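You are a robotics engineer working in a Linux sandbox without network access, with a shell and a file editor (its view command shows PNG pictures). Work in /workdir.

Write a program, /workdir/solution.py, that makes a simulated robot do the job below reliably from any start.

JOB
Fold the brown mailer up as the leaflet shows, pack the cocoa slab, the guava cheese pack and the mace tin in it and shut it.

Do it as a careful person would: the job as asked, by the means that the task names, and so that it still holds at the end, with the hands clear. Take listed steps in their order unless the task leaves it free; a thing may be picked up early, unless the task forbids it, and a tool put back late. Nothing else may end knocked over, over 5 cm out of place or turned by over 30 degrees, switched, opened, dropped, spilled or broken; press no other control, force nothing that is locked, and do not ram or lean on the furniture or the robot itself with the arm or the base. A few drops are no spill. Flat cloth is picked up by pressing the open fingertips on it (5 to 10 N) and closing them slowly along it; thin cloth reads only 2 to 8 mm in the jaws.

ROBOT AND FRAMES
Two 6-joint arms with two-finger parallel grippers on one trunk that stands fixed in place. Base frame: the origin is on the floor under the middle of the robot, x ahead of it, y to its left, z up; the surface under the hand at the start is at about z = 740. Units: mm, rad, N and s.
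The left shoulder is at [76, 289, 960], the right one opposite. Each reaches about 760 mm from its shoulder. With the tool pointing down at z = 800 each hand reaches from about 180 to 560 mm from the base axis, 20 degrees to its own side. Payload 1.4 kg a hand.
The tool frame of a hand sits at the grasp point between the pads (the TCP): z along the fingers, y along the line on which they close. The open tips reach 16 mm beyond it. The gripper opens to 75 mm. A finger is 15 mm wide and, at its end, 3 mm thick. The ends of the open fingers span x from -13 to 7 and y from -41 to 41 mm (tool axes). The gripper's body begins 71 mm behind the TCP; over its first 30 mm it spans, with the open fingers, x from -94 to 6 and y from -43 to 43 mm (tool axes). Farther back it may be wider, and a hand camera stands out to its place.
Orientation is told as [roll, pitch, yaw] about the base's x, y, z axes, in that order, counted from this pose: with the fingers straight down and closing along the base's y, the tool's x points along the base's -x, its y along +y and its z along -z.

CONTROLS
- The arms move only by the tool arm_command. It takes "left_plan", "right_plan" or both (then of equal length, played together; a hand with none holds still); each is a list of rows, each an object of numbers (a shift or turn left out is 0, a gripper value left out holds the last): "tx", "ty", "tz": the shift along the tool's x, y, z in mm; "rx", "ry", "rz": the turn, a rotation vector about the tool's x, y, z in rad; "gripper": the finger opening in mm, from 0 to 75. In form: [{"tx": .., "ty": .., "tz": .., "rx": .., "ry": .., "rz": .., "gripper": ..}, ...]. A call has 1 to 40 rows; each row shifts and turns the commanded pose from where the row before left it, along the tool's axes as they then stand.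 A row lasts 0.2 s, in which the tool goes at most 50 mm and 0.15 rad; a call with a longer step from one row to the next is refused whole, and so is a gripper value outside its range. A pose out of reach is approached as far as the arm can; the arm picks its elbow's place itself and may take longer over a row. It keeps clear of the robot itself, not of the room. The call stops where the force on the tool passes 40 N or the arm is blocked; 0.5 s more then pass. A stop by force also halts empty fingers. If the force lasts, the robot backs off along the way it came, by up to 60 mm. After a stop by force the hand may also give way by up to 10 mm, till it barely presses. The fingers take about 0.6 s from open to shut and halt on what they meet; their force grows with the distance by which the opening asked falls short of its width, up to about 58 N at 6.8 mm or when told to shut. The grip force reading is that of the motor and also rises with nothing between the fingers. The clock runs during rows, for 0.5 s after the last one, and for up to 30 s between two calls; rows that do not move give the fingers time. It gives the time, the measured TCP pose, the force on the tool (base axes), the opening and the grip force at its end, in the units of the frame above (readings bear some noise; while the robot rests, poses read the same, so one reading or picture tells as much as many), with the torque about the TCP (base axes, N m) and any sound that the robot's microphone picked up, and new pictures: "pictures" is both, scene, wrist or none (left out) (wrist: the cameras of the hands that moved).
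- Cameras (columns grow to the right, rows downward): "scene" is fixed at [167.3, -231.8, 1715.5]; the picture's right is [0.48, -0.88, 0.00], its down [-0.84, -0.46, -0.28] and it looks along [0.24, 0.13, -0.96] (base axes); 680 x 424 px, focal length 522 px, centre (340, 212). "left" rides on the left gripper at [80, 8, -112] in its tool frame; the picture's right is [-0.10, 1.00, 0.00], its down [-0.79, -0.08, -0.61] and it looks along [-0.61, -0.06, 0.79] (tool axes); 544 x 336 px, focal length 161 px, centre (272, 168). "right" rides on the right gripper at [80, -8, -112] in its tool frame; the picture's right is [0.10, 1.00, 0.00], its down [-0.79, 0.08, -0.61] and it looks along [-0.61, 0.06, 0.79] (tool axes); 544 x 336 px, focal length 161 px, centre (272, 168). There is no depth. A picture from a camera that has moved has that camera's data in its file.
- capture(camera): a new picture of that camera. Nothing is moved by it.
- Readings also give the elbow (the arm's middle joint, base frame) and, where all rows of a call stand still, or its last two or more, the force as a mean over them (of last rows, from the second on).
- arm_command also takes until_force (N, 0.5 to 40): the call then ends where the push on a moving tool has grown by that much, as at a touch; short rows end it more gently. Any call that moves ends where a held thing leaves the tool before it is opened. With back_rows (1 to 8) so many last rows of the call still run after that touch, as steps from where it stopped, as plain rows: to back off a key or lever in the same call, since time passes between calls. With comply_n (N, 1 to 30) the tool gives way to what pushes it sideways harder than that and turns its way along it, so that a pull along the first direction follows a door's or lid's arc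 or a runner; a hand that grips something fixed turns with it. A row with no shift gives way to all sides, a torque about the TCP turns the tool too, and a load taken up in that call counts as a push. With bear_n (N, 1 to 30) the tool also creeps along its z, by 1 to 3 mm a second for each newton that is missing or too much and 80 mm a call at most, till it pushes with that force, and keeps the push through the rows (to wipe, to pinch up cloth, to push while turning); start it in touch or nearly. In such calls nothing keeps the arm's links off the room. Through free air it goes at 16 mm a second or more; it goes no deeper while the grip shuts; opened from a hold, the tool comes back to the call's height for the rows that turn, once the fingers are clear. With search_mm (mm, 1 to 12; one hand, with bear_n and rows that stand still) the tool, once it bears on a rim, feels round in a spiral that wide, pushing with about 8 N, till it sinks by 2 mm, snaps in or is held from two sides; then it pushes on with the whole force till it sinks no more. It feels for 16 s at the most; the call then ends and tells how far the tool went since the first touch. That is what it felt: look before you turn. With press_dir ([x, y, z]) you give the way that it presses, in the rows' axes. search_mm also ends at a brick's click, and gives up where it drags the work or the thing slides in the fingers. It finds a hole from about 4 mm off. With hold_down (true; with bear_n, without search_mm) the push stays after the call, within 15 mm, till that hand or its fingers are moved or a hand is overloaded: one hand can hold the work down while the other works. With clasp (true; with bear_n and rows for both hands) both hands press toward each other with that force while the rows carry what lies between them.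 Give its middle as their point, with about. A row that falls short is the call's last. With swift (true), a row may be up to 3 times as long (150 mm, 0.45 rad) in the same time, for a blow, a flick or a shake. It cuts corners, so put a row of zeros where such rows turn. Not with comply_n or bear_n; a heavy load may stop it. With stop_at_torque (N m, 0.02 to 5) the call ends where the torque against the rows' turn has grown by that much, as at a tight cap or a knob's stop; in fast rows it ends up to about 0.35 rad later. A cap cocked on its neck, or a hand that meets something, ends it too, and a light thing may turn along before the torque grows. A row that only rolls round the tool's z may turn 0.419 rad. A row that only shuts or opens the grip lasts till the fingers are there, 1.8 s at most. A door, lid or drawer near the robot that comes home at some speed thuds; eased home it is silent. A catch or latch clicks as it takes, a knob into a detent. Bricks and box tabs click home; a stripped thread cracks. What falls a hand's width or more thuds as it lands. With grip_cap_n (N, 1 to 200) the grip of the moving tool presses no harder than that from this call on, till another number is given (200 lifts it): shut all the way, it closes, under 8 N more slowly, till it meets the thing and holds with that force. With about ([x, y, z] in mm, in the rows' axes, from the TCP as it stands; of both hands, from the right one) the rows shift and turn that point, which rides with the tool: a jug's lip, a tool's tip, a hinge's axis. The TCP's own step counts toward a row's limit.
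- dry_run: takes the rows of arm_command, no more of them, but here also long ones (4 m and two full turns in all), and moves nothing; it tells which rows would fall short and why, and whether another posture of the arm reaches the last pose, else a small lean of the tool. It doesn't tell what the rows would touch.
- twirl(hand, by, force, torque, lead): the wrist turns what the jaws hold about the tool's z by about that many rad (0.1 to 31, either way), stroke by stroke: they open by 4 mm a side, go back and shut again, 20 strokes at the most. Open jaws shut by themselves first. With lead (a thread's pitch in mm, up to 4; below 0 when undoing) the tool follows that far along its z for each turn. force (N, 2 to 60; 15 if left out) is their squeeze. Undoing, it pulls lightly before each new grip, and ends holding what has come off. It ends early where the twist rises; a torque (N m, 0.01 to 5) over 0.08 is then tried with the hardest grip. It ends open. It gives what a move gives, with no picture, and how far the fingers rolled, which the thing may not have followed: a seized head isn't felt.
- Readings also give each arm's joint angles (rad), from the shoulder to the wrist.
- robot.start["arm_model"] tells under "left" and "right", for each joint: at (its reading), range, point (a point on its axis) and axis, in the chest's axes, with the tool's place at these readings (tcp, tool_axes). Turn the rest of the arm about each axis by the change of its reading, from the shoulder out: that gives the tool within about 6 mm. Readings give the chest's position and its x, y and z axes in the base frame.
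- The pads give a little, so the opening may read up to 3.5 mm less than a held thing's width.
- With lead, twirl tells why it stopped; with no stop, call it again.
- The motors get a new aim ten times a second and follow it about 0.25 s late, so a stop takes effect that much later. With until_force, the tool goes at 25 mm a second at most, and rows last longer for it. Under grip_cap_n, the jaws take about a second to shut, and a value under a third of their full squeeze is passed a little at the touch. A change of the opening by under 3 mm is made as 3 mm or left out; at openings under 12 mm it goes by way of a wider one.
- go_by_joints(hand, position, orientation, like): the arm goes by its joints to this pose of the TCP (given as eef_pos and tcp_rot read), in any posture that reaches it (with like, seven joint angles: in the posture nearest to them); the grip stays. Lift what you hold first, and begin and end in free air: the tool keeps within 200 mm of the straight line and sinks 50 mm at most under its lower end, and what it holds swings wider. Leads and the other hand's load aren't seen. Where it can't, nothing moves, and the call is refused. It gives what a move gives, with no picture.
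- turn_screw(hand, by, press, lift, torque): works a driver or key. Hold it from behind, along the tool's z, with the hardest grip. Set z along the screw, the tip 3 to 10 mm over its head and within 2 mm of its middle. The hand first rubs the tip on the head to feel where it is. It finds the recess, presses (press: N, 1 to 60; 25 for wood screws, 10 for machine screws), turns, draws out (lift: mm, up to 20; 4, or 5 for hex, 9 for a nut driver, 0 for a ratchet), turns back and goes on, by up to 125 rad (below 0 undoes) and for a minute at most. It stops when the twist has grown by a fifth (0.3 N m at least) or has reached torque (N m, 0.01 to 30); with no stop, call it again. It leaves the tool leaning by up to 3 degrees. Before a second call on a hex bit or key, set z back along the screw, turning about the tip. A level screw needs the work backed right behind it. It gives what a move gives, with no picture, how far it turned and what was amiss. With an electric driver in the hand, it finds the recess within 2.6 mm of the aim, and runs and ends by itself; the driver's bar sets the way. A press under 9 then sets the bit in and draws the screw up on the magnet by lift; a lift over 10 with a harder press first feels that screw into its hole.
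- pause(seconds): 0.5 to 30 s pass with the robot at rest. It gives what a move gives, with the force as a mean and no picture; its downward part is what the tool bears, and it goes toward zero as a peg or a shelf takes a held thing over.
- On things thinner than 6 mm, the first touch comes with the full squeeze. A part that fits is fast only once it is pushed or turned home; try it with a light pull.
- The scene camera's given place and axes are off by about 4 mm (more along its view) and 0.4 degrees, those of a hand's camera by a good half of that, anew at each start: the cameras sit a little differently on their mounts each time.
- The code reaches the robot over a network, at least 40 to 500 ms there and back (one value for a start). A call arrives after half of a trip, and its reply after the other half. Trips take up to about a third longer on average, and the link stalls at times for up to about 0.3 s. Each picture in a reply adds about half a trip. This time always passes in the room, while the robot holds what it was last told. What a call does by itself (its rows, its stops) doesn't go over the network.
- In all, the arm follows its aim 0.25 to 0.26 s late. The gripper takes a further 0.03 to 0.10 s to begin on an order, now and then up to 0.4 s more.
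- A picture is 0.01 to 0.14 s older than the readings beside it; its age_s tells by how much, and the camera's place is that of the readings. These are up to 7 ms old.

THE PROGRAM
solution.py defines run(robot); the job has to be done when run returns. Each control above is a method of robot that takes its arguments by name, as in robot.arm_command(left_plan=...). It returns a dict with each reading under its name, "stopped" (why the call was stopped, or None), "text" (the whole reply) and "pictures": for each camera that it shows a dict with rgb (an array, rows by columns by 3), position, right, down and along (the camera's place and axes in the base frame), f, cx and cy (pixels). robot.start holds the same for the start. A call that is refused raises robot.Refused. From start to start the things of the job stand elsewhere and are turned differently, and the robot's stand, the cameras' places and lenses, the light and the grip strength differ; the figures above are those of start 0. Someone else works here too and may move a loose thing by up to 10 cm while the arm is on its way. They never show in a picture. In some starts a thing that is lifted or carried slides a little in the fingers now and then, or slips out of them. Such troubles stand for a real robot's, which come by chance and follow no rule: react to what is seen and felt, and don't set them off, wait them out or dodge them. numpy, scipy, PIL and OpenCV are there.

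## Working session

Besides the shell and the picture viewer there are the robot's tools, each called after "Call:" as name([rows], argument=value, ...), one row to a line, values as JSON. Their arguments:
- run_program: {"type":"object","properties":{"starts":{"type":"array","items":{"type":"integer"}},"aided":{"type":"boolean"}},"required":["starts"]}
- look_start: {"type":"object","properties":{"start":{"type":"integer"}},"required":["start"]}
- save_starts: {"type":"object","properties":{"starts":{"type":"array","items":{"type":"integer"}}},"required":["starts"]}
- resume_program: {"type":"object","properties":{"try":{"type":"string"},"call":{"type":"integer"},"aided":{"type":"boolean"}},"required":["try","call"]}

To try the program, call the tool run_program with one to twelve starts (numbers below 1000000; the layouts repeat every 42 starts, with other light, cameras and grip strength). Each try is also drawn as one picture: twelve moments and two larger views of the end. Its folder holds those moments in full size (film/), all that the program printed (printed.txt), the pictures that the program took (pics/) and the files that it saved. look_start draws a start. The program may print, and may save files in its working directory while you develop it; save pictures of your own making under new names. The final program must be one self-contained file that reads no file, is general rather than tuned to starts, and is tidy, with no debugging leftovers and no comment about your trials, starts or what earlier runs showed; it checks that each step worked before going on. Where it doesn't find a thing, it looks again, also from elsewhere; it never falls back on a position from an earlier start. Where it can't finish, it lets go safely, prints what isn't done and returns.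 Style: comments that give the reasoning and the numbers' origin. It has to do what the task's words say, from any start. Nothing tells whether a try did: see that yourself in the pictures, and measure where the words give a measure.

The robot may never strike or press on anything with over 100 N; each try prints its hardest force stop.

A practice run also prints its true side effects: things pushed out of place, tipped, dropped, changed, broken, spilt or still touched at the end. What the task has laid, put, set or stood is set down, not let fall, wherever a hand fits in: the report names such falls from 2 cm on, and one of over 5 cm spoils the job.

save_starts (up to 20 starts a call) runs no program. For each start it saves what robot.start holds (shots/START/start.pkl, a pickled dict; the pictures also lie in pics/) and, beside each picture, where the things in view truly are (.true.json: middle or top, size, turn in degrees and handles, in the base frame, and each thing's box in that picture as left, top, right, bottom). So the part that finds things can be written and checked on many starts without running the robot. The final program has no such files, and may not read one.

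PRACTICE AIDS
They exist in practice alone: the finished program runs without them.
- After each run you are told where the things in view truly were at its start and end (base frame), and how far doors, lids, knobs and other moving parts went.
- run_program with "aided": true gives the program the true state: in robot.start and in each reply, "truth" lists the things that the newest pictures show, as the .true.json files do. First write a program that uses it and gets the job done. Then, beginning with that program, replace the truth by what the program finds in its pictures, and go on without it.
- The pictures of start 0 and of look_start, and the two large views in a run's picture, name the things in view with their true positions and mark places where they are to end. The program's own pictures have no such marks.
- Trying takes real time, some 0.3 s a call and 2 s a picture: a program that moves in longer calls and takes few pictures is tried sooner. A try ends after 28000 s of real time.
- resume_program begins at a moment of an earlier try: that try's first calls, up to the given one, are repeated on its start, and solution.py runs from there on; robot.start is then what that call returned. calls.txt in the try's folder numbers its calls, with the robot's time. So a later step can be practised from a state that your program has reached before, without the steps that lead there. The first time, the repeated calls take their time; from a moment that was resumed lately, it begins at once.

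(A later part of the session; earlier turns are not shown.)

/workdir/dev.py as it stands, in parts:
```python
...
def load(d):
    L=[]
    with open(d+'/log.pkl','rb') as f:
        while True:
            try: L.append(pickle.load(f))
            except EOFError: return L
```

```bash
cd /workdir && cat src/70_table.py
```

```text
# ---------------------------------------------------------------- clearing the table and laying the blank out

def ahead(u, v, z, lean):
    return Pose(vec(u, v, z), attitude(vec(0, sin(lean), -cos(lean)), -EY), 0)


# Two rounds of views that cover the table within reach; the second is used if the first fails.
SURVEYS = [[ahead(130, 330, 250, 10), Pose(vec(250, 330, 250), aimed(88, 0, 0), 0),
            Pose(vec(430, 330, 230), aimed(88, 0, 0), 0), ahead(410, 290, 200, -5), ahead(340, 400, 230, 20)],
           [ahead(480, 340, 220, 5), Pose(vec(400, 440, 200), aimed(80, 0, 30), 0),
            Pose(vec(230, 420, 250), aimed(80, 0, -30), 0), ahead(200, 290, 200, -5)]]


def take(tilt, lean=0, twist=0):
    """The jaws across a good, in its frame, with the camera over its near end."""
    point = vec(-3 - abs(twist) / 4, 0, 4 + abs(lean) / 2)
    return Pose(point, attitude(vec(-sin(tilt), 0, -cos(tilt)), EX), 72).turned(EX, lean, point).turned(UP, twist, UP)


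# At this tilt the fingers' slanted backs clear the box's side wall.
PACKING_GRIP = take(25)
# For a good at the edge of the reach or close under a shoulder, the squarest first.
GRIPS = [take(tilt, lean * k, twist * m) for lean, twist in ((0, 0), (0, 10), (6, 10), (8, 18))
         for tilt in (25, 10, 40, -12, -22) for k in (1, -1) for m in (1, -1) if (lean or k > 0) and (twist or m > 0)]


def touch(pose, force):
    """Land lightly first: a force that built up in the air would shift the landing."""
    return [pose.shifted(0, 0, 6), pose.pressing(1), pose.pressing(1), pose.pressing(force)]


class Clearer(Watcher):
    """Finds everything, moves the goods out of the way and drags the blank to where both
    hands can work on it."""
    CARRY = 25  # mm: carried just over the other goods, a good has no way to fall

    def __init__(self, robot):
        super().__init__(robot)
        self.goods = {}
        self.lead_side = -1    # the hand that raises the back wall; the lid is turned its way
        self.turntable = None  # where the blank is turned

    def survey(self, poses):
        shots = []
        for pose in poses:
            for side in sorted(HAND, key=lambda s: s * self.arms[s].tcp[1]):
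                self.travel(side, pose, BENCH)
            shots += [(side, self.snap(side)) for side in HAND]
        return shots

    def note_goods(self, views, names):
        """Note where these goods are; False if one is missing."""
        found = {name: min((find_good(view, name) for view in views), key=itemgetter(0)) for name in names}
        self.goods.update({name: place for name, (misfit, place) in found.items() if misfit < 12})
        return all(misfit < 12 for misfit, _ in found.values())

    def take_stock(self):
        shots = []
        for poses in SURVEYS:
            shots += self.survey(poses)
            views = [self.view(*shot) for shot in shots]
            score, blank = find_blank(views)
            if score < .45:
                continue
            self.believe(1, blank)
            self.note_goods(views, GOODS)
            self.board = find_leaflet(views, blank, self.goods.values())
            if min([self.calibrate(side) for side in HAND]) < 2:
                continue
            # With the arms' errors known, the same pictures give a much truer map.
            views = [self.view(*shot) for shot in shots]
            if self.note_goods(views, GOODS):
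                self.board = find_leaflet(views, find_blank(views)[1], self.goods.values())
                return self.choose_places()
        raise Failed('the blank and the three goods were not all found')

    def choose_places(self):
        """As far from the trunk as the leaflet allows, for the hands need room on that side.
        Turning the lid 20 degrees aside gains room for the hand that goes behind it."""
        def room(side, x):
            blank = self.mailer.at(x, -20 * side, -90 - 20 * side)
            corners = [(-55, 275), (55, 275), (-128, 190), (90, 325), (170, 320)]
            return on_map(self.board, np.array([vec(u * side, v, 0) for u, v in corners]) @ blank.axes.T + blank.origin).min()

        options = [(min(room(side, x), 15), x, -side) for side in HAND for x in range(325, 376, 5)]
        _, x, other = max(options)
        self.lead_side = side = -other
        self.work = self.mailer.at(x, -20 * side, -90 - 20 * side)
        spots = [vec(x, y, TABLE) for x in range(420, 329, -10) for y in (10, 40, -20)]
        self.turntable = max(spots, key=lambda spot: min(on_map(self.board, spot), BLANK_RADIUS + 15))

    # The goods

    def hand_for(self, place):
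        return 1 if place.origin[1] < 0 else -1

    def radial(self, side, point):
        """A frame at this point in which the hand comes from its shoulder."""
        x, y, _ = (self.arms[side].chain.points[0] - point) * side
        return BENCH.at(*point[:2], np.arctan2(y, x) / DEG)

    def grip_for(self, place, grips):
        """The first of these grips that the hand reaches, and the good's frame, either way round."""
        side = self.hand_for(place)
        frames = [place.at(*place.origin[:2], place.yaw + flip) for flip in (0, 180)]
        frames.sort(key=lambda frame: abs(wrap(frame.yaw - self.radial(side, place.origin).yaw)))
        return next(((grip, frame) for grip in grips for frame in frames
                     if all(self.reaches(side, grip.shifted(0, 0, lift), frame) for lift in (50, 0))), None)

    def sight(self, name):
        """Look at a good from close by, and again if it is not where it was."""
        for poses in [None] + SURVEYS:
            if poses and not self.note_goods([self.view(*shot) for shot in self.survey(poses)], [name]):
                continue
            side = self.hand_for(self.goods[name])
            if apart(self.arms[-side].tcp, self.goods[name].origin) < 330:
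                self.aside(-side)
            # Glare on its top may hide it from one of these directions, not from all.
            for axes, distance in [(aimed(65, 0, 0), 110), (aimed(45, 0, 0), 170), (aimed(88, 0, 60), 120),
                                   (aimed(88, 0, -60), 120), (aimed(45, 0, 80), 200), (aimed(65, 0, 0), 150)]:
                pose, frame = facing(UP * 8, axes, distance).but(gap=70), self.radial(side, self.goods[name].origin)
                if self.reaches(side, pose, frame):
                    self.travel(side, pose, frame)
                    misfit, place = find_good(self.view(side, self.snap(side)), name)
                    if misfit < 8:
                        moved, self.goods[name] = apart(place.origin, self.goods[name].origin), place
                        if misfit < 3.5 and moved < 40:
                            return place
        raise Failed(f'the {name} is not to be seen')

    def has(self, side, name):
        """Whether the jaws hold this good; held askew, it reads wider."""
        return self.arms[side].holding and -7 < self.arms[side].gap - GOODS[name][1] < 16

    def pick(self, name, grip, frame):
        """Take a good, gently enough for soft food, and lift it.  The arm's errors change with
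        its posture, so the last aim is taken from right above."""
        side = self.hand_for(frame)
        for _ in range(3):
            self.travel(side, grip.shifted(0, 0, 50), frame)
            misfit, place = find_good(self.view(side, self.snap(side)), name)
            if misfit > 3.5:
                break
            self.goods[name], off = place, apart(place.origin, frame.origin)
            frame = frame.at(*place.origin[:2], frame.yaw + wrap(2 * (place.yaw - frame.yaw)) / 2)
            if off > 30:
                return False
            if off < 10:
                break
        self.move(side, [grip.shifted(0, 0, 30), grip, grip], 80, frame)
        self.move(side, [grip.but(gap=0)] * 8, frame=frame, grip_cap_n=7)
        self.arms[side].holding = grip
        if not self.has(side, name):
            self.let_go(side)
            return False
        self.move(side, [grip.shifted(0, 0, self.CARRY).but(gap=None)], frame=frame)
        return True

    def put(self, side, name, pose, frame, lift):
        """Set the good down from above; False if it is no longer in the jaws."""
        arm, pose = self.arms[side], pose.but(gap=None)
        self.move(side, [pose] * 2, 60, frame)
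        held = self.has(side, name)
        arm.holding = None
        self.move(side, [pose.but(gap=max(arm.gap, GOODS[name][1]) + 9)] * 3 + [pose.shifted(0, 0, lift)], frame=frame)
        return held

    def in_the_way(self, point):
        """Whether the blank, on its way to the work place, or a hand at work would come there."""
        start = self.mailer
        way = [replace(start, origin=start.origin + (self.turntable - start.middle) * part) for part in np.linspace(0, 1, 8)]
        if any(start.angles.values()):
            way = [start]
        return (min(apart(point, self.turntable), apart(point, self.work.middle)) < BLANK_RADIUS + 80
                or min(card_distance(blank.frames(), point[None])[0] for blank in way) < 65)

    def free_spot(self, name, side, grip):
        """A frame out of the way, where that hand can set the good down and take it for packing."""
        others = [place.origin for other, place in self.goods.items() if other != name]
        spots = [vec(x, -side * u, TABLE) for x in range(360, 541, 20) for u in range(300, 521 if side > 0 else 411, 20)]
        for spot in sorted(spots, key=lambda spot: apart(spot, vec(360, -side * 370, 0))):
            frame = self.radial(side, spot)
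            if (all(apart(spot, other) > 105 for other in others) and not self.in_the_way(spot)
                    and all(self.reaches(side, pose.shifted(0, 0, 60), frame) for pose in (grip, PACKING_GRIP))):
                return frame
        return None

    def set_aside(self, name, may_shuffle=True):
        """One try at moving a good to a free spot."""
        place = self.sight(name)
        side, grip = self.hand_for(place), self.grip_for(place, GRIPS)
        if not grip:
            raise Failed(f'the {name} is out of reach')
        spot = self.free_spot(name, side, grip[0])
        if not spot:
            neighbour = min(set(self.goods) - {name}, key=lambda other: apart(self.goods[other].origin, vec(440, -side * 360, 0)))
            if not may_shuffle:
                raise Failed(f'there is no room for the {name}')
            return self.set_aside(neighbour, False)
        if self.pick(name, *grip):
            self.move(side, [grip[0].shifted(0, 0, self.CARRY).but(gap=None)], 120, spot)
            if self.put(side, name, grip[0].shifted(0, 0, 1), spot, 60):
                self.goods[name] = spot

    def clear_table(self):
        for name in sorted(GOODS, key=lambda name: -abs(self.goods[name].origin[1])):
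            self.persist(f'the {name} stays in the way', partial(self.set_aside, name),
                         lambda: not self.in_the_way(self.goods[name].origin)
                         and self.grip_for(self.goods[name], [PACKING_GRIP]), 6)

    # The blank

    def find_flat(self):
        """Look at the blank after it has been moved; the picture also improves the arm's model."""
        self.forget_place()
        side = self.hand_for(self.mailer)
        if not self.learn(side, self.snap(side)):
            self.look(side)

    def drag(self):
        """One stroke toward the work place: first to the turntable, there round by up to 50
        degrees.  Two fingertips draw the blank along, or one where the other cannot reach."""
        blank, twist = self.mailer, wrap(self.work.yaw - self.mailer.yaw)
        last = abs(twist) < 25
        goal = self.work.middle if last else self.turntable
        twist = np.clip(twist, -50, 50) if apart(blank.middle, goal) < 60 else 0
        frames = [BENCH.at(*(blank.middle + (goal - blank.middle) * part)[:2], -90 + twist * (part - .5))
                  for part in np.linspace(0, 1, 5)]
        tips = {}
        for side in HAND:
            # The widest spread at which the fingertip is well inside the card.
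            for u in range(110, 50, -5):
                tips[side] = Pose(vec(u, 0, CARD), attitude(vec(-.3, 0, -1), vec(1, -.5, 0)), 0)
                around = self.placed(side, tips[side], frames[0]).point + 14 * np.c_[COMPASS.T, np.zeros(24)]
                if card_distance(blank.frames(), around).max() < 2:
                    break
        if not all(self.reaches(side, tips[side].shifted(0, 0, 50), frames[0]) for side in HAND):
            side = self.hand_for(blank)
            tips = {side: tips[side].but(point=vec(0, 0, CARD))}
            self.aside(-side)
        for side in sorted(tips, key=lambda s: apart(self.arms[s].tcp, blank.middle)):
            self.travel(side, tips[side].shifted(0, 0, 50), frames[0])
        self.find_flat()
        if apart(self.mailer.middle, blank.middle) > 12:
            return

        def go(frame, poses, speed=60):
            self.play({side: [self.placed(side, pose, frame) for pose in poses(side)] for side in tips}, speed)

        force, lead = 7 / len(tips), dict.fromkeys(tips, np.zeros(3))
        go(frames[0], lambda side: touch(tips[side], force))
        self.play({side: [self.placed(side, tips[side].pressing(force), f) for f in frames[1:]] for side in tips}, 60)
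        for _ in range(2):  # the soft arms lag by a centimetre or two
            for side in tips:
                lead[side] = lead[side] + (tips[side].point - self.where(side, frame=frames[-1]).point) * (1, 1, 0)
            go(frames[-1], lambda side: [tips[side].pressing(force).shifted(*lead[side])])
        go(frames[-1], lambda side: [tips[side], tips[side].shifted(0, 0, 90)], 100)
        axes = turn(UP, twist) @ blank.axes
        self.believe(1, replace(blank, origin=goal - axes[:, 1] * 45, axes=axes))
        self.find_flat()

    def lay_out(self):
        self.persist('the blank could not be dragged into place', self.drag, lambda: not self.astray(10, 4), 14)
        for side in HAND:
            self.calibrate(side)
```

```bash
cd /workdir && cat src/60_watch.py
```

```text
# ---------------------------------------------------------------- looking, and learning the arms

def finger_apex(rgb, expected, reach=11):
    """The pixel of a dark fingertip's point against a bright ground, or None."""
    left, top = np.rint(expected).astype(int) - reach
    grey = rgb[top:top + 2 * reach + 1, left:left + 2 * reach + 1].astype('f4').mean(-1)
    grey = cv2.resize(grey, None, fx=4, fy=4, interpolation=cv2.INTER_CUBIC)
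    ground, finger = np.median(grey[:20]), np.percentile(grey[-20:], 10)
    _, labels = cv2.connectedComponents((grey < (ground + finger) / 2).astype('u1'))
    rows, columns = np.nonzero(labels == np.bincount(labels[-1], minlength=2)[1:].argmax() + 1)
    if finger > .55 * ground or len(rows) < 50 or rows.min() < 4:
        return None
    point = columns[rows < rows.min() + 8]
    return (vec(point.mean(), rows.min()) + .5) / 4 - .5 + (left, top) if np.ptp(point) <= 32 else None


def facing(target, axes, distance):
    """A pose from which the camera sees the target, just clear of the fingers."""
    return Pose(target - axes[:, 2] * distance + axes[:, 0] * (45, 45, 0), axes, 0)


# Wrist attitudes like those of the work, so that the arms' errors are learnt where they matter.
ATTITUDES = [aimed(85, 0, 90), aimed(85, 0, 0), aimed(45, 0, 90), aimed(42, 0, 0),
             aimed(40, 45, 50), aimed(50, 20, 125), aimed(60, 70, -40)]
FROM_SIDE = facing(vec(40, 20, 30), aimed(45, 0, 90), 190)
FROM_CORNER = facing(vec(30, 10, 30), aimed(55, 40, 50), 190)
FROM_AFAR = facing(vec(30, 10, 70), aimed(35, 0, 90), 200)
FROM_ABOVE = facing(vec(60, -30, 30), aimed(80, 0, 45), 200)


class Watcher(Mover):
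    """Keeps track of the mailer.  While it lies flat, each picture of it also teaches a Kalman
    filter the errors of that arm; the filter's state is both arms' errors and x, y, yaw."""
    ROUGH = (12, 3)  # slack in height and tilt for an arm whose errors are not yet known

    def __init__(self, robot):
        super().__init__(robot)
        self.covariance = np.diag(np.r_[Arm.SPREAD, Arm.SPREAD, 60, 60, 20] ** 2)
        self.tints = {side: [] for side in HAND}
        self.loose = {}   # creases that have been worked, and how far they may give
        self.work = None  # where the mailer is to lie while it is folded

    def snap(self, side):
        picture = self.robot.capture(camera=HAND[side])['pictures'][HAND[side]]
        return {**picture, 'joints': self.arms[side].joints}

    def view(self, side, picture):
        arm = self.arms[side]
        camera = arm.camera(picture, arm.errors)
        if len(self.tints[side]) < 8 and len(colours := table_colours(picture['rgb'], camera)) > 100:
            self.tints[side].append(np.median(colours[:, 1:], 0))
        return View(picture['rgb'], camera, np.median(self.tints[side], 0) if self.tints[side] else vec(.08, -.18))

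    def believe(self, side, mailer):
        self.mailer = mailer.level()
        for arm in self.arms.values():
            if arm.side == side or not arm.holding:
                arm.frame = self.mailer

    def filter(self, side, residual, noise, gate):
        """Update the filter so that residual(errors, blank) tends to zero, unless it is an outlier."""
        own = slice(0, 17) if side > 0 else slice(17, 34)
        state = np.r_[self.arms[1].errors, self.arms[-1].errors, self.mailer.origin[:2], self.mailer.yaw]
        miss = residual(state[own], state[34:])
        slopes = np.zeros((len(miss), len(state)))
        for k in np.r_[own, 34:37]:
            nudged = state + 1e-4 * np.eye(len(state))[k]
            slopes[:, k] = (residual(nudged[own], nudged[34:]) - miss) / 1e-4
        inverse = np.linalg.inv(slopes @ self.covariance @ slopes.T + noise)
        if miss @ inverse @ miss > gate:
            return False
        gain = self.covariance @ slopes.T @ inverse
        state = state - gain @ miss
        self.covariance = self.covariance - gain @ slopes @ self.covariance
        for arm, errors in zip((self.arms[1], self.arms[-1]), (state[:17], state[17:34])):
            arm.errors = errors
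            arm.goal = arm.actual(arm.goal.tool).but(gap=arm.goal.gap)
        self.believe(side, self.mailer.at(*state[34:]))
        return True

    def forget_place(self):
        self.covariance[34:, :] = self.covariance[:, 34:] = 0
        self.covariance[34:, 34:] = np.diag(vec(60, 60, 20) ** 2)

    def learn_fingers(self, side, picture):
        """The fingertips in the picture tell where the camera sits on the hand."""
        arm = self.arms[side]
        for k in (-1, 1) if arm.gap > 20 else (0,):
            tip = vec(6, k * (arm.gap / 2 + 1.7), 16)
            found = finger_apex(picture['rgb'], arm.camera(picture, arm.errors, True).project(tip))
            if found is not None:
                self.filter(side, lambda errors, _: arm.camera(picture, errors, True).project(tip) - found,
                            np.eye(2) * .5 ** 2, 14)

    def learn(self, side, picture):
        """Learn from a picture of the flat blank; False if it was not found in it."""
        arm, view = self.arms[side], self.view(side, picture)
        for span in 24, 130:
            fit = track(view, self.mailer, {}, (), span, self.ROUGH)
            if fit.share > .7 and fit.matched > 50:
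                break
        else:
            return False

        def residual(errors, blank):
            camera = arm.camera(picture, errors)
            spin = camera.axes @ view.camera.axes.T
            origin = camera.place + spin @ (fit.mailer.origin - view.camera.place)
            return np.r_[origin - (*blank[:2], TABLE), log_rot(spin @ fit.mailer.axes @ turn(UP, -blank[2])) / DEG]

        # Friction leaves each posture off by about 0.8 mm and 0.35 degrees, whatever is learnt.
        lever = np.eye(6)
        lever[:3, 3:] = -skew(fit.mailer.origin - arm.tcp) * DEG
        noise = np.linalg.inv(fit.information) + lever @ np.diag(vec(.8, .8, .8, .35, .35, .35) ** 2) @ lever.T
        if not self.filter(side, residual, noise, 30):
            self.forget_place()  # the blank has been moved
            if not self.filter(side, residual, noise, 30):
                return False
        self.learn_fingers(side, picture)
        return True

    def aside(self, side):
        """Out of the other hand's way and view."""
        self.travel(side, Pose(vec(290, 360, 170), aimed(70, 0, 60), 0), BENCH)

    def calibrate(self, side):
        """Look at the flat blank with the wrist turned in several ways."""
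        self.aside(-side)
        middle = (self.mailer.middle - BENCH.origin) @ BENCH.axes * (side, 1, 1)
        seen = 0
        for axes in ATTITUDES:
            wanted = facing(middle, axes, 160)
            for part in np.linspace(0, 1, 6):
                pose = wanted.shifted(*(vec(170, 350) - wanted.point[:2]) * part, 0)
                u, v, _ = pose.point
                if -40 < u < 380 and 280 < v < 470 and self.reaches(side, pose, BENCH):
                    self.travel(side, pose, BENCH)
                    seen += self.learn(side, self.snap(side))
                    break
        return seen

    def angle(self, crease):
        return self.mailer.angles[crease]

    def expect(self, angles, give=6):
        """Note what a step should have done to these creases; pictures may correct it by about give."""
        self.mailer = self.mailer.folded(angles)
        self.loose.update(dict.fromkeys(angles, give))

    def see(self, side, *searches):
        """Find the mailer in a new picture, first near where it was, then up to 13 cm away."""
        view = self.view(side, self.snap(side))
        for span in 24, 130:
            fit = track(view, self.mailer, self.loose, searches, span)
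            if fit.share > .62 and fit.matched > 25:
                self.believe(side, fit.mailer)
                self.expect({name: self.angle(name) for shapes in searches for name in shapes[0]})
                return True
        return False

    def look(self, side, lookout=None, *searches):
        """Look at the mailer from the lookout or from here, and failing that from elsewhere."""
        for pose in lookout, FROM_CORNER, FROM_ABOVE, FROM_SIDE:
            if pose:
                self.travel(side, pose)
            if self.see(side, *searches):
                return
        raise Failed('the mailer is not to be seen')

    def astray(self, distance=45, angle=14):
        """Whether the mailer lies too far from its work place."""
        return apart(self.mailer.origin, self.work.origin) > distance or abs(wrap(self.mailer.yaw - self.work.yaw)) > angle

    def approach(self, side, pose, wherever=False):
        """Go to a pose near the card and make sure that the mailer still lies where it did."""
        for tolerance in 12, 12, 16, 20:
            self.look(side, pose)
            if self.astray() and not wherever:
                raise Mishap('the mailer has been shifted')
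            if np.linalg.norm(self.arms[side].goal.tcp - self.placed(side, pose).tcp) < tolerance:
                return
        raise Mishap('the hand does not get to the mailer')

    def let_go(self, side):
        """Ease off, open the jaws if they hold anything and draw the hand back along its fingers."""
        arm = self.arms[side]
        arm.holding = None
        for _ in range(3):
            opened = self.where(side).but(gap=np.interp(arm.gap, [1, 2, 5, 7], [0, 40, 40, 75]))
            with suppress(Mishap):
                return self.move(side, [opened.but(gap=None)] + [opened] * 3 + [opened.backed(60).shifted(0, 0, 20)])

    def persist(self, what, attempt, done, tries=4, measure=lambda: None):
        """Repeat an attempt, and a look at what it did, until it has worked.  After a mishap
        both hands start afresh."""
        for _ in range(tries):
            if done():
                return
            try:
                attempt()
            except Mishap:
                for side in HAND:
                    self.let_go(side)
            measure()
        if not done():
            raise Failed(what)
```

```bash
cd /workdir && cat > tmp/pics.py <<'E'
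import sys; sys.path.insert(0,'/workdir')
from dev import load
import numpy as np, cv2
run=sys.argv[1]; ns=[int(a) for a in sys.argv[2:]]
L=load('runs/'+run); ims=[]
for e in L:
    if e['n'] in ns:
        for k,p in e['pictures'].items():
            im=cv2.resize(p['rgb'][...,::-1].copy(),(544,336)); cv2.putText(im,f"{e['n']} {k}",(5,18),0,.6,(0,255,255),2); ims.append(im)
while len(ims)%3: ims.append(ims[0]*0)
cv2.imwrite('tmp/o.png',np.vstack([np.hstack(ims[i:i+3]) for i in range(0,len(ims),3)]))
print([e['n'] for e in L if e['pictures']])
E
python tmp/pics.py 085_start24 85 91 92 94 96 98; cat src/30_vision.py
```

```text
[0, 3, 4, 7, 8, 11, 12, 15, 16, 19, 20, 23, 25, 27, 29, 31, 33, 35, 39, 42, 44, 46, 48, 50, 52, 54, 56, 64, 66, 74, 76, 85, 91, 92, 94, 96, 98, 99, 100, 101]
# ---------------------------------------------------------------- seeing the mailer

@dataclass(frozen=True)
class Camera:
    place: np.ndarray
    axes: np.ndarray
    focal: float
    centre: np.ndarray

    def project(self, points):
        local = (points - self.place) @ self.axes
        return local[..., :2] / np.maximum(local[..., 2:], 1e-3) * self.focal + self.centre

    def rays(self, pixels):
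        flat = (pixels - self.centre) / self.focal
        return np.concatenate([flat, np.ones_like(flat[..., :1])], -1) @ self.axes.T

    def on_plane(self, pixels, z):
        rays = self.rays(pixels)
        return self.place + rays * (z - self.place[2]) / np.minimum(rays[..., 2:], -1e-6)


def sample(image, pixels):
    """Interpolated values at a 2-D array of pixels; zeros outside the picture."""
    pixels = np.clip(pixels, -9, 9999).astype('f4')
    return cv2.remap(image, pixels[..., 0], pixels[..., 1], cv2.INTER_LINEAR)


def pixel_grid(rgb, step=1):
    return np.mgrid[:rgb.shape[0]:step, :rgb.shape[1]:step][::-1].transpose(1, 2, 0).astype(float)


def log_colours(rgb):
    """Per pixel: log green, log red/green, log blue/green."""
    logs = np.log(rgb.astype('f4') + 6)
    tint = cv2.GaussianBlur(logs[..., ::2] - logs[..., 1:2], (0, 0), .9)
    return np.dstack([cv2.GaussianBlur(logs[..., 1], (0, 0), .6), tint])


def table_colours(rgb, camera):
    """Samples of the bare table, the brightest thing in the work area, without burnt-out ones."""
    spots = camera.on_plane(pixel_grid(rgb, 4), TABLE)
    inside = (abs(spots[..., 0] - 410) < 140) & (abs(spots[..., 1]) < 480) & (rgb[::4, ::4].max(-1) < 248)
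    colours = log_colours(rgb)[::4, ::4][inside]
    return colours[colours[:, 0] >= np.percentile(colours[:, 0], 65)] if len(colours) else colours


class View:
    """One picture, with its colours counted from the table's, which cancels light and cast."""

    def __init__(self, rgb, camera, table_tint):
        self.rgb, self.camera = rgb, camera
        colours = log_colours(rgb)
        self.light = colours[..., 0] - np.percentile(colours[..., 0], 85)
        self.red, self.blue = (colours[..., 1:] - table_tint).transpose(2, 0, 1).astype('f4')
        # Card is 0.10 redder than the table (more in shade); the table itself varies by 0.03.
        card = np.clip((self.red - .025) / .05, 0, 1)
        # Dark and colourless is a gripper, which may hide card: no evidence either way.
        dark = ((self.light < -.95) & (abs(self.red) < .13)).astype('u1')
        dark = cv2.dilate(cv2.morphologyEx(dark, cv2.MORPH_OPEN, np.ones((5, 5))), np.ones((3, 3)))
        self.known = (1 - dark).astype('f4')
        self.card = card * self.known
        self.layers = np.dstack([self.light, np.clip(self.red, -.1, .4), self.card, self.known]).astype('f4')


Edges = namedtuple('Edges', 'point panel pixel normal length outline')


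def visible_edges(mailer, camera, use):
    """Edge points of the panels marked in use that the camera should see as a line."""
    frames = mailer.frames()
    chosen = use[RIM_PANEL]
    panel = RIM_PANEL[chosen]
    axes = frames[0][panel]
    point = np.einsum('nij,nj->ni', axes, RIM_POINT[chosen]) + frames[1][panel]
    out, face = np.einsum('nij,nj->ni', axes, RIM_NORMAL[chosen]), axes[:, :, 2]
    middle = camera.project(point)
    along = camera.project(point + np.cross(face, out)) - middle
    scale = np.linalg.norm(along, axis=1) + 1e-9
    normal = along[:, ::-1] * (1, -1) / scale[:, None]
    normal *= np.sign(((camera.project(point + out) - middle) * normal).sum(1))[:, None]
    front, _ = cast(frames, camera.place, point - 2 * out - camera.place)
    # Of the cut edge's two rims, the one further out in the picture is the panel's border.
    point = point + face * CARD / 2 * np.sign(((camera.project(point + face) - middle) * normal).sum(1))[:, None]
    pixel, depth = camera.project(point), (point - camera.place) @ camera.axes[:, 2]
    beyond = camera.rays(pixel + normal * np.maximum(2, 4 * camera.focal / np.maximum(depth, 40))[:, None])
    behind, distance = cast(frames, camera.place, beyond)
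    flush = (abs((frames[0][behind, :, 2] * face).sum(1)) > cos(30)) & (behind >= 0)
    hit = camera.place + beyond * np.minimum(distance, 1e4)[:, None]
    flush &= abs(((hit - point) * face).sum(1)) < 6
    keep = (front == panel) & ~flush & (depth > 40) & (abs(pixel - camera.centre) < camera.centre - 3).all(1)
    return Edges(point[keep], panel[keep], pixel[keep], normal[keep],
                 np.minimum(scale[keep] * 6, 4) / 4, behind[keep] < 0)


def edge_evidence(view, edges, reach):
    """Across each edge, for shifts of up to reach pixels: how much it looks like that edge
    (0 to 1), whether the place is in sight, and whether both sides are card."""
    offsets = np.arange(-reach - 4, reach + 5)[:, None]
    line = edges.pixel[:, None] + offsets * edges.normal[:, None]
    aside = (edges.normal[:, ::-1] * (1, -1))[:, None]
    profile = sum(sample(view.layers, line + k * aside) for k in (-1.2, 0, 1.2)) / 3
    windows = np.lib.stride_tricks.sliding_window_view(profile, 9, axis=1)
    step = windows[:, :, :2] @ vec(0, -.15, -.3, -.55, 0, .55, .3, .15, 0)
    contrast = np.hypot(step[..., 0], 2.5 * step[..., 1])
    inside, outside = windows[:, :, 2, :3].mean(-1), windows[:, :, 2, 6:].mean(-1)
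    known = windows[:, :, 3, 1:8].min(-1) > .5
    gate = np.where(edges.outline[:, None], np.clip(1.3 * (inside - outside), 0, 1), .8 * inside * outside)
    return known * gate * contrast / (contrast + .25), known, inside * outside


def agreement(view, mailer, use):
    """Above zero where the picture bears these panels out, below where it denies them."""
    edges = visible_edges(mailer, view.camera, use)
    if not len(edges.panel):
        return 0.0
    evidence, known, all_card = edge_evidence(view, edges, 2)
    best = (evidence * vec(.6, .9, 1, .9, .6)).max(1)
    expected = np.where(edges.outline, .25, .45 - .3 * all_card[:, 2])
    return float((edges.length * known[:, 2] * (best - expected)).sum())


def slide(view, mailer, use, span, swing, step):
    """The best place on a grid of shifts and turns: card inside the outline, none outside."""
    camera = view.camera
    edges = visible_edges(mailer, camera, use)
    point, pixel, normal = (part[edges.outline] for part in (edges.point, edges.pixel, edges.normal))
    if len(point) < 10:
        return mailer
    thin = slice(None, None, 1 + len(point) // 120)
    depth = ((point - camera.place) @ camera.axes[:, 2])[thin, None]
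    margin = normal[thin] * (.8 * step * camera.focal / depth + 1.5)
    probes = np.array([camera.place + camera.rays(pixel[thin] + k * margin) * depth for k in (-1, 1)])
    grid = np.arange(-span, span + 1, step)
    shifts = np.stack(np.meshgrid(grid, grid, [0]), -1).reshape(-1, 1, 3)
    signed = (2 * view.card - 1) * view.known * (view.red < .45)
    best = -np.inf, None, None
    for angle in np.arange(-swing, swing + .1, step * .45):
        inner, outer = (probes - mailer.origin) @ turn(UP, angle).T + mailer.origin
        score = (sample(signed, camera.project(inner + shifts))
                 - sample(signed, camera.project(outer + shifts))).mean(1)
        score -= .04 * ((shifts[:, 0] / span) ** 2).sum(1) + .04 * (angle / swing) ** 2
        if score.max() > best[0]:
            best = score.max(), shifts[score.argmax(), 0], angle
    return replace(mailer, origin=mailer.origin + best[1], axes=turn(UP, best[2]) @ mailer.axes)


Fit = namedtuple('Fit', 'mailer information matched share doubt')


def refine(view, mailer, use, loose, slack, reaches):
    """Fit the mailer's pose and creases to the picture's edges by robust least squares.
    loose: the spread allowed to each crease; slack: that of its height (mm) and tilt."""
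    camera, names = view.camera, list(loose)
    prior = 1 / np.r_[40, 40, slack[0], slack[1], slack[1], 15, [loose[n] for n in names]] ** 2
    total = np.zeros(len(prior))
    for reach in reaches:
        edges = visible_edges(mailer, camera, use)
        if len(edges.panel) < 12:
            return Fit(mailer, np.diag(prior)[:6, :6], 0, 0, loose)
        evidence, known, _ = edge_evidence(view, edges, reach + 1)
        offsets, rows = np.arange(-reach - 1, reach + 2), np.arange(len(evidence))
        peak = (evidence * np.exp(-.3 * (offsets / reach) ** 2))[:, 1:-1].argmax(1) + 1
        before, best, after = (evidence[rows, peak + k] for k in (-1, 0, 1))
        miss = offsets[peak] + np.clip(.5 * (before - after) / np.minimum(before - 2 * best + after, -1e-6), -1, 1)
        weight = edges.length * np.clip((best - .15) / .25, 0, 1) * np.where(edges.outline, 1, .4)
        # How each point moves across its edge in the picture, per mm or degree of each unknown.
        axes, shifts = mailer.frames()
        moves = [np.broadcast_to(a, edges.point.shape) for a in np.eye(3)]
        moves += [np.cross(a * DEG, edges.point - mailer.origin) for a in np.eye(3)]
        for name in names:
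            k, (_, point, axis, _) = NAMES.index(name), PANELS[name]
            arm = edges.point - shifts[k] - axes[k] @ vec(*point, 0)
            moves.append(np.cross(axes[k] @ vec(*axis, 0) * DEG, arm) * CARRIES[name][edges.panel, None])
        slopes = ((camera.project(edges.point + .1 * np.array(moves)) - edges.pixel) * edges.normal).sum(-1).T / .1
        change = np.zeros(len(prior))
        for spread in np.maximum(.8, .6 * reach * .75 ** np.arange(5)):
            trust = weight / (1 + ((miss - slopes @ change) / (1.5 * spread)) ** 2) ** 2 / spread ** 2
            # Neighbouring points share their errors, so eight of them count as one.
            information = slopes.T @ (slopes * trust[:, None]) / 8 + np.diag(prior)
            change = np.linalg.solve(information, slopes.T @ (trust * miss) / 8 - prior * total)
        total += change
        mailer = Mailer(mailer.origin + change[:3], rot(change[3:6] * DEG) @ mailer.axes, mailer.angles)
        mailer = mailer.folded({n: mailer.angles[n] + c for n, c in zip(names, change[6:])})
    matched = (edges.length * edges.outline * (best > .2) * (abs(miss - slopes @ change) < 1.5)).sum()
    possible = (edges.length * edges.outline * known[:, reach + 1]).sum()
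    doubt = dict(zip(names, np.sqrt(np.diag(np.linalg.inv(information)))[6:]))
    return Fit(mailer, information[:6, :6], matched, matched / max(possible, 1), doubt)


def anywhere(crease, low, high):
    """The shapes that a crease may have after it has been worked."""
    return [{crease: angle} for angle in np.arange(low, high, 1.5 if crease in ('back', 'lid') else 3)]


def track(view, mailer, loose, searches=(), span=24, slack=(2.5, .6)):
    """Find the mailer near where it was.  Each search is a list of shapes, of which the best is taken."""
    def settled(searches):
        return ~np.any([CARRIES[name] for shapes in searches for name in shapes[0]] + [~CARRIES['floor']], 0)

    use = settled(searches)
    if span > 40:
        mailer = slide(view, mailer, use, span, 36, 10)
    mailer = slide(view, mailer, use, 24, 9, 4)
    mailer = refine(view, mailer, use, {n: s for n, s in loose.items() if use[NAMES.index(n)]}, slack, (8, 5, 3)).mailer
    for k, shapes in enumerate(searches):
        mailer = max(map(mailer.folded, shapes), key=partial(agreement, view, use=settled(searches[k + 1:])))
        loose = {**loose, **dict.fromkeys(shapes[0], 12)}
    return refine(view, mailer, settled([]), loose, slack, (4, 3, 2))
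```

View /workdir/tmp/o.png

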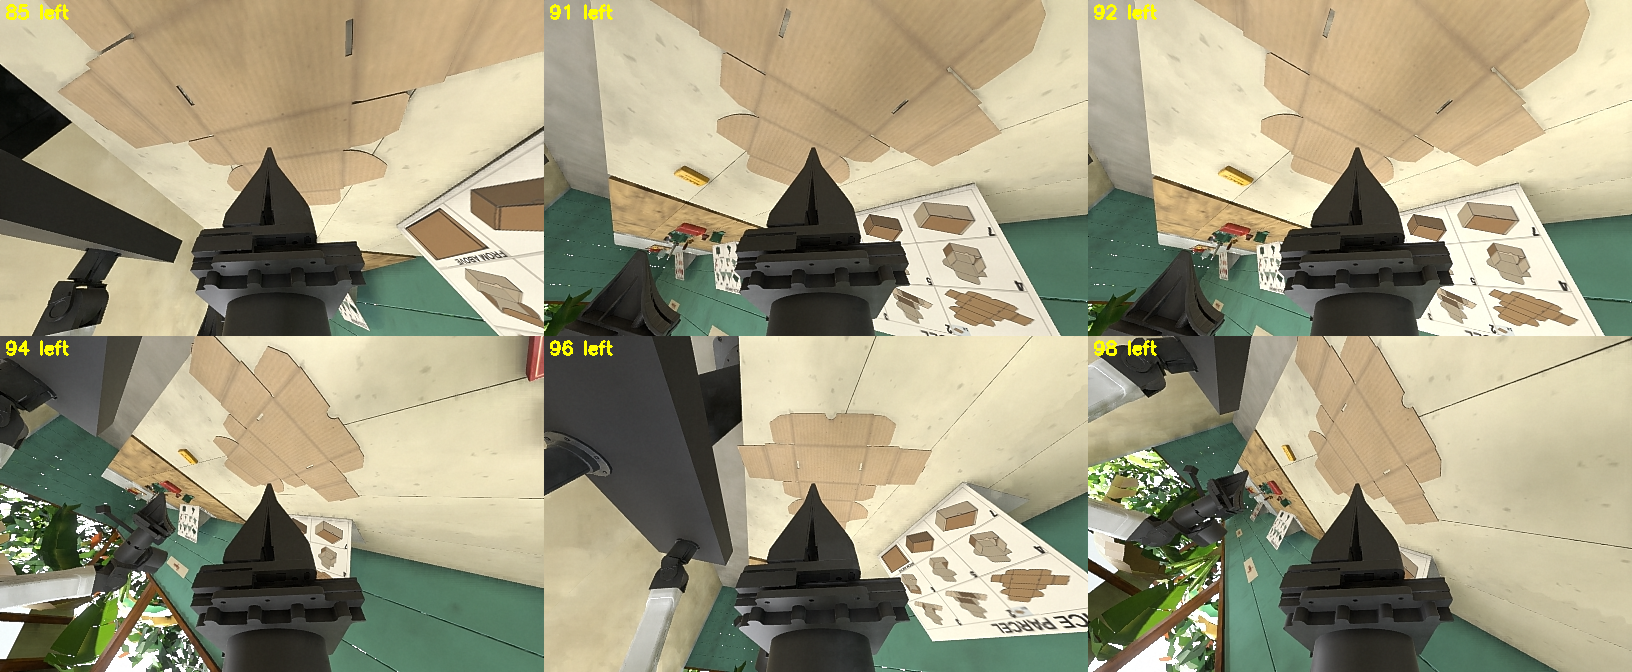

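```bash
cd /workdir && python tmp/pics.py 085_start143 52 54 56 59 61 63 65 85 110; cat src/35_table.py
```

```text
[0, 3, 4, 7, 8, 11, 12, 15, 16, 19, 20, 23, 25, 27, 29, 31, 33, 35, 38, 40, 42, 44, 46, 48, 50, 52, 54, 56, 59, 63, 64, 67, 68, 71, 72, 75, 76, 79, 80, 82, 85, 89, 90, 94, 95, 99, 100, 104, 105, 107, 110, 111, 112, 113]
# ---------------------------------------------------------------- seeing the table and the goods

MAP_CELL = 6.0
MAP_POINTS = np.stack(np.meshgrid(np.arange(-60, 860, MAP_CELL), np.arange(-720, 720, MAP_CELL), [TABLE],
                                  indexing='ij'), -1)[:, :, 0]


def on_map(layer, points):
    cell = np.rint((points[..., :2] - MAP_POINTS[0, 0, :2]) / MAP_CELL).astype(int)
    cell = np.clip(cell, 0, np.array(layer.shape) - 1)
    return layer[cell[..., 0], cell[..., 1]]


def from_above(views, layer):
    """The mean of a layer of several views on a map of the table, and how well each cell is seen."""
    total = weight = 0
    for view in views:
        pixels = view.camera.project(MAP_POINTS)
        seen = sample(view.known, pixels) * (300 / np.linalg.norm(MAP_POINTS - view.camera.place, axis=-1)) ** 3
        total, weight = total + seen * sample(layer(view).astype('f4'), pixels), weight + seen
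    return (total / (weight + .01)).astype('f4'), weight


def find_blank(views):
    """The flat blank anywhere within reach and at any turn: card inside it, none around it."""
    card, _ = from_above(views, lambda view: (2 * view.card - 1) * (view.red < .25))
    offsets = np.stack(np.meshgrid(*[np.arange(-52, 53) * MAP_CELL] * 2, indexing='ij'), -1)
    x, y = MAP_POINTS[..., 0], MAP_POINTS[..., 1]
    best = -np.inf, None
    for yaw in range(-180, 180, 4):
        cell = np.clip(offsets @ turn(UP, yaw)[:2, :2] + MAP_ORIGIN, 0, 511).astype(int)
        inside = (PANEL_MAP[cell[..., 1], cell[..., 0]] >= 0).astype('f4')
        around = cv2.dilate(inside, np.ones((13, 13))) - inside
        score = cv2.filter2D(card, -1, (inside / inside.sum() - around / around.sum()) / 2, borderType=cv2.BORDER_CONSTANT)
        score[(x < 130) | (x > 640) | (abs(y) > 450)] = -1
        k = np.unravel_index(score.argmax(), score.shape)
        if score[k] > best[0]:
            best = score[k], BENCH.at(x[k], y[k], yaw)
    return best


def find_leaflet(views, blank, goods):
    """A map of the distance from the leaflet: brown drawings on paper that is less green than
    the table.  Glare is less green too, but it is bright."""
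    red, blue, light = (from_above(views, attrgetter(layer))[0] for layer in ('red', 'blue', 'light'))
    found = (red > .05) | ((red + blue > .025) & (red > -.025) & (light < .05))
    found &= (MAP_POINTS[..., 0] > 540) & (abs(MAP_POINTS[..., 1]) < 420)
    found[found] = card_distance(blank.frames(), MAP_POINTS[found]) > 14
    for good in goods:
        found &= np.linalg.norm(MAP_POINTS - good.origin, axis=-1) > 75
    found = cv2.morphologyEx(found.astype('u1'), cv2.MORPH_OPEN, np.ones((4, 4)))
    return np.minimum(cv2.distanceTransform(1 - found, cv2.DIST_L2, 5), 200) * MAP_CELL - 10


# Length and width, measured from pictures; the largest goes in first.
GOODS = {'cocoa slab': (85, 45), 'guava cheese pack': (70, 42), 'mace tin': (62, 44)}
THICK = 16
COMPASS = np.array([(cos(a), sin(a)) for a in range(0, 360, 15)]).T


def coloured_patches(view, name):
    """The pixels of each patch of this good's colour.  The yellow tin is much less blue than the
    table, and brighter than the leaflet's brown.  Slab and pack are much redder than card, with
    glare on them bluer too; of the two, the pink pack is the bluer at any brightness."""
    def patches(mask, tidying):
        mask = cv2.morphologyEx((mask & (view.known > 0)).astype('u1'), tidying, np.ones((3, 3)))
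        _, labels, boxes, _ = cv2.connectedComponentsWithStats(mask)
        return [labels == k for k in np.flatnonzero(boxes[1:, 4] > 30) + 1]

    def pixels(patch):
        return np.argwhere(patch)[:, ::-1]

    if name == 'mace tin':
        found, suits = patches(view.blue < -.35, cv2.MORPH_CLOSE), view.light - view.blue > -.2
    else:
        found = patches((view.red + np.maximum(view.blue, 0) > .28) & (view.red > .14) & (view.blue > -.3), cv2.MORPH_CLOSE)
        suits = (cv2.GaussianBlur(view.blue - .12 * view.light, (0, 0), 1) > .2) != (name == 'cocoa slab')
        # A patch too long for one good may be both, touching.
        found += [part for patch in found if np.ptp(view.camera.on_plane(pixels(patch), TABLE + THICK)[:, :2] @ COMPASS, 0).max() > 108
                  for part in patches(patch & suits, cv2.MORPH_OPEN)]
    return [pixels(patch) for patch in found if suits[patch].mean() > .5]


def find_good(view, name):
    """The misfit in mm and the frame of the box on the table whose outline is most like that
    of a patch of its colour.  Outlines are compared by their extent in 24 directions."""
    camera, (length, width) = view.camera, GOODS[name]
    corners = np.array([(u * length / 2, v * width / 2, z) for u in (-1, 1) for v in (-1, 1) for z in (0, THICK)])
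    best = np.inf, None
    for patch in coloured_patches(view, name):
        x, y, _ = middle = camera.on_plane(patch.mean(0), TABLE + THICK / 2)
        if not (120 < x < 780 and abs(y) < 680):
            continue
        extent = (patch @ COMPASS).max(0) + .5

        def misses(place):
            pixels = camera.project(corners @ turn(UP, place[2]).T + (*place[:2], TABLE))
            return np.r_[(pixels @ COMPASS).max(0) + place[3] - extent, 2 * place[3]]

        for yaw in 0, 60, 120:
            fit = least_squares(misses, (x, y, yaw, 0), max_nfev=12)
            # Half a pixel is added so that a far, small patch cannot fit by chance.
            misfit = (np.sqrt(np.mean(fit.fun ** 2)) + .5) * np.linalg.norm(middle - camera.place) / camera.focal
            if misfit < best[0]:
                best = misfit, BENCH.at(*fit.x[:3])
    return best
```

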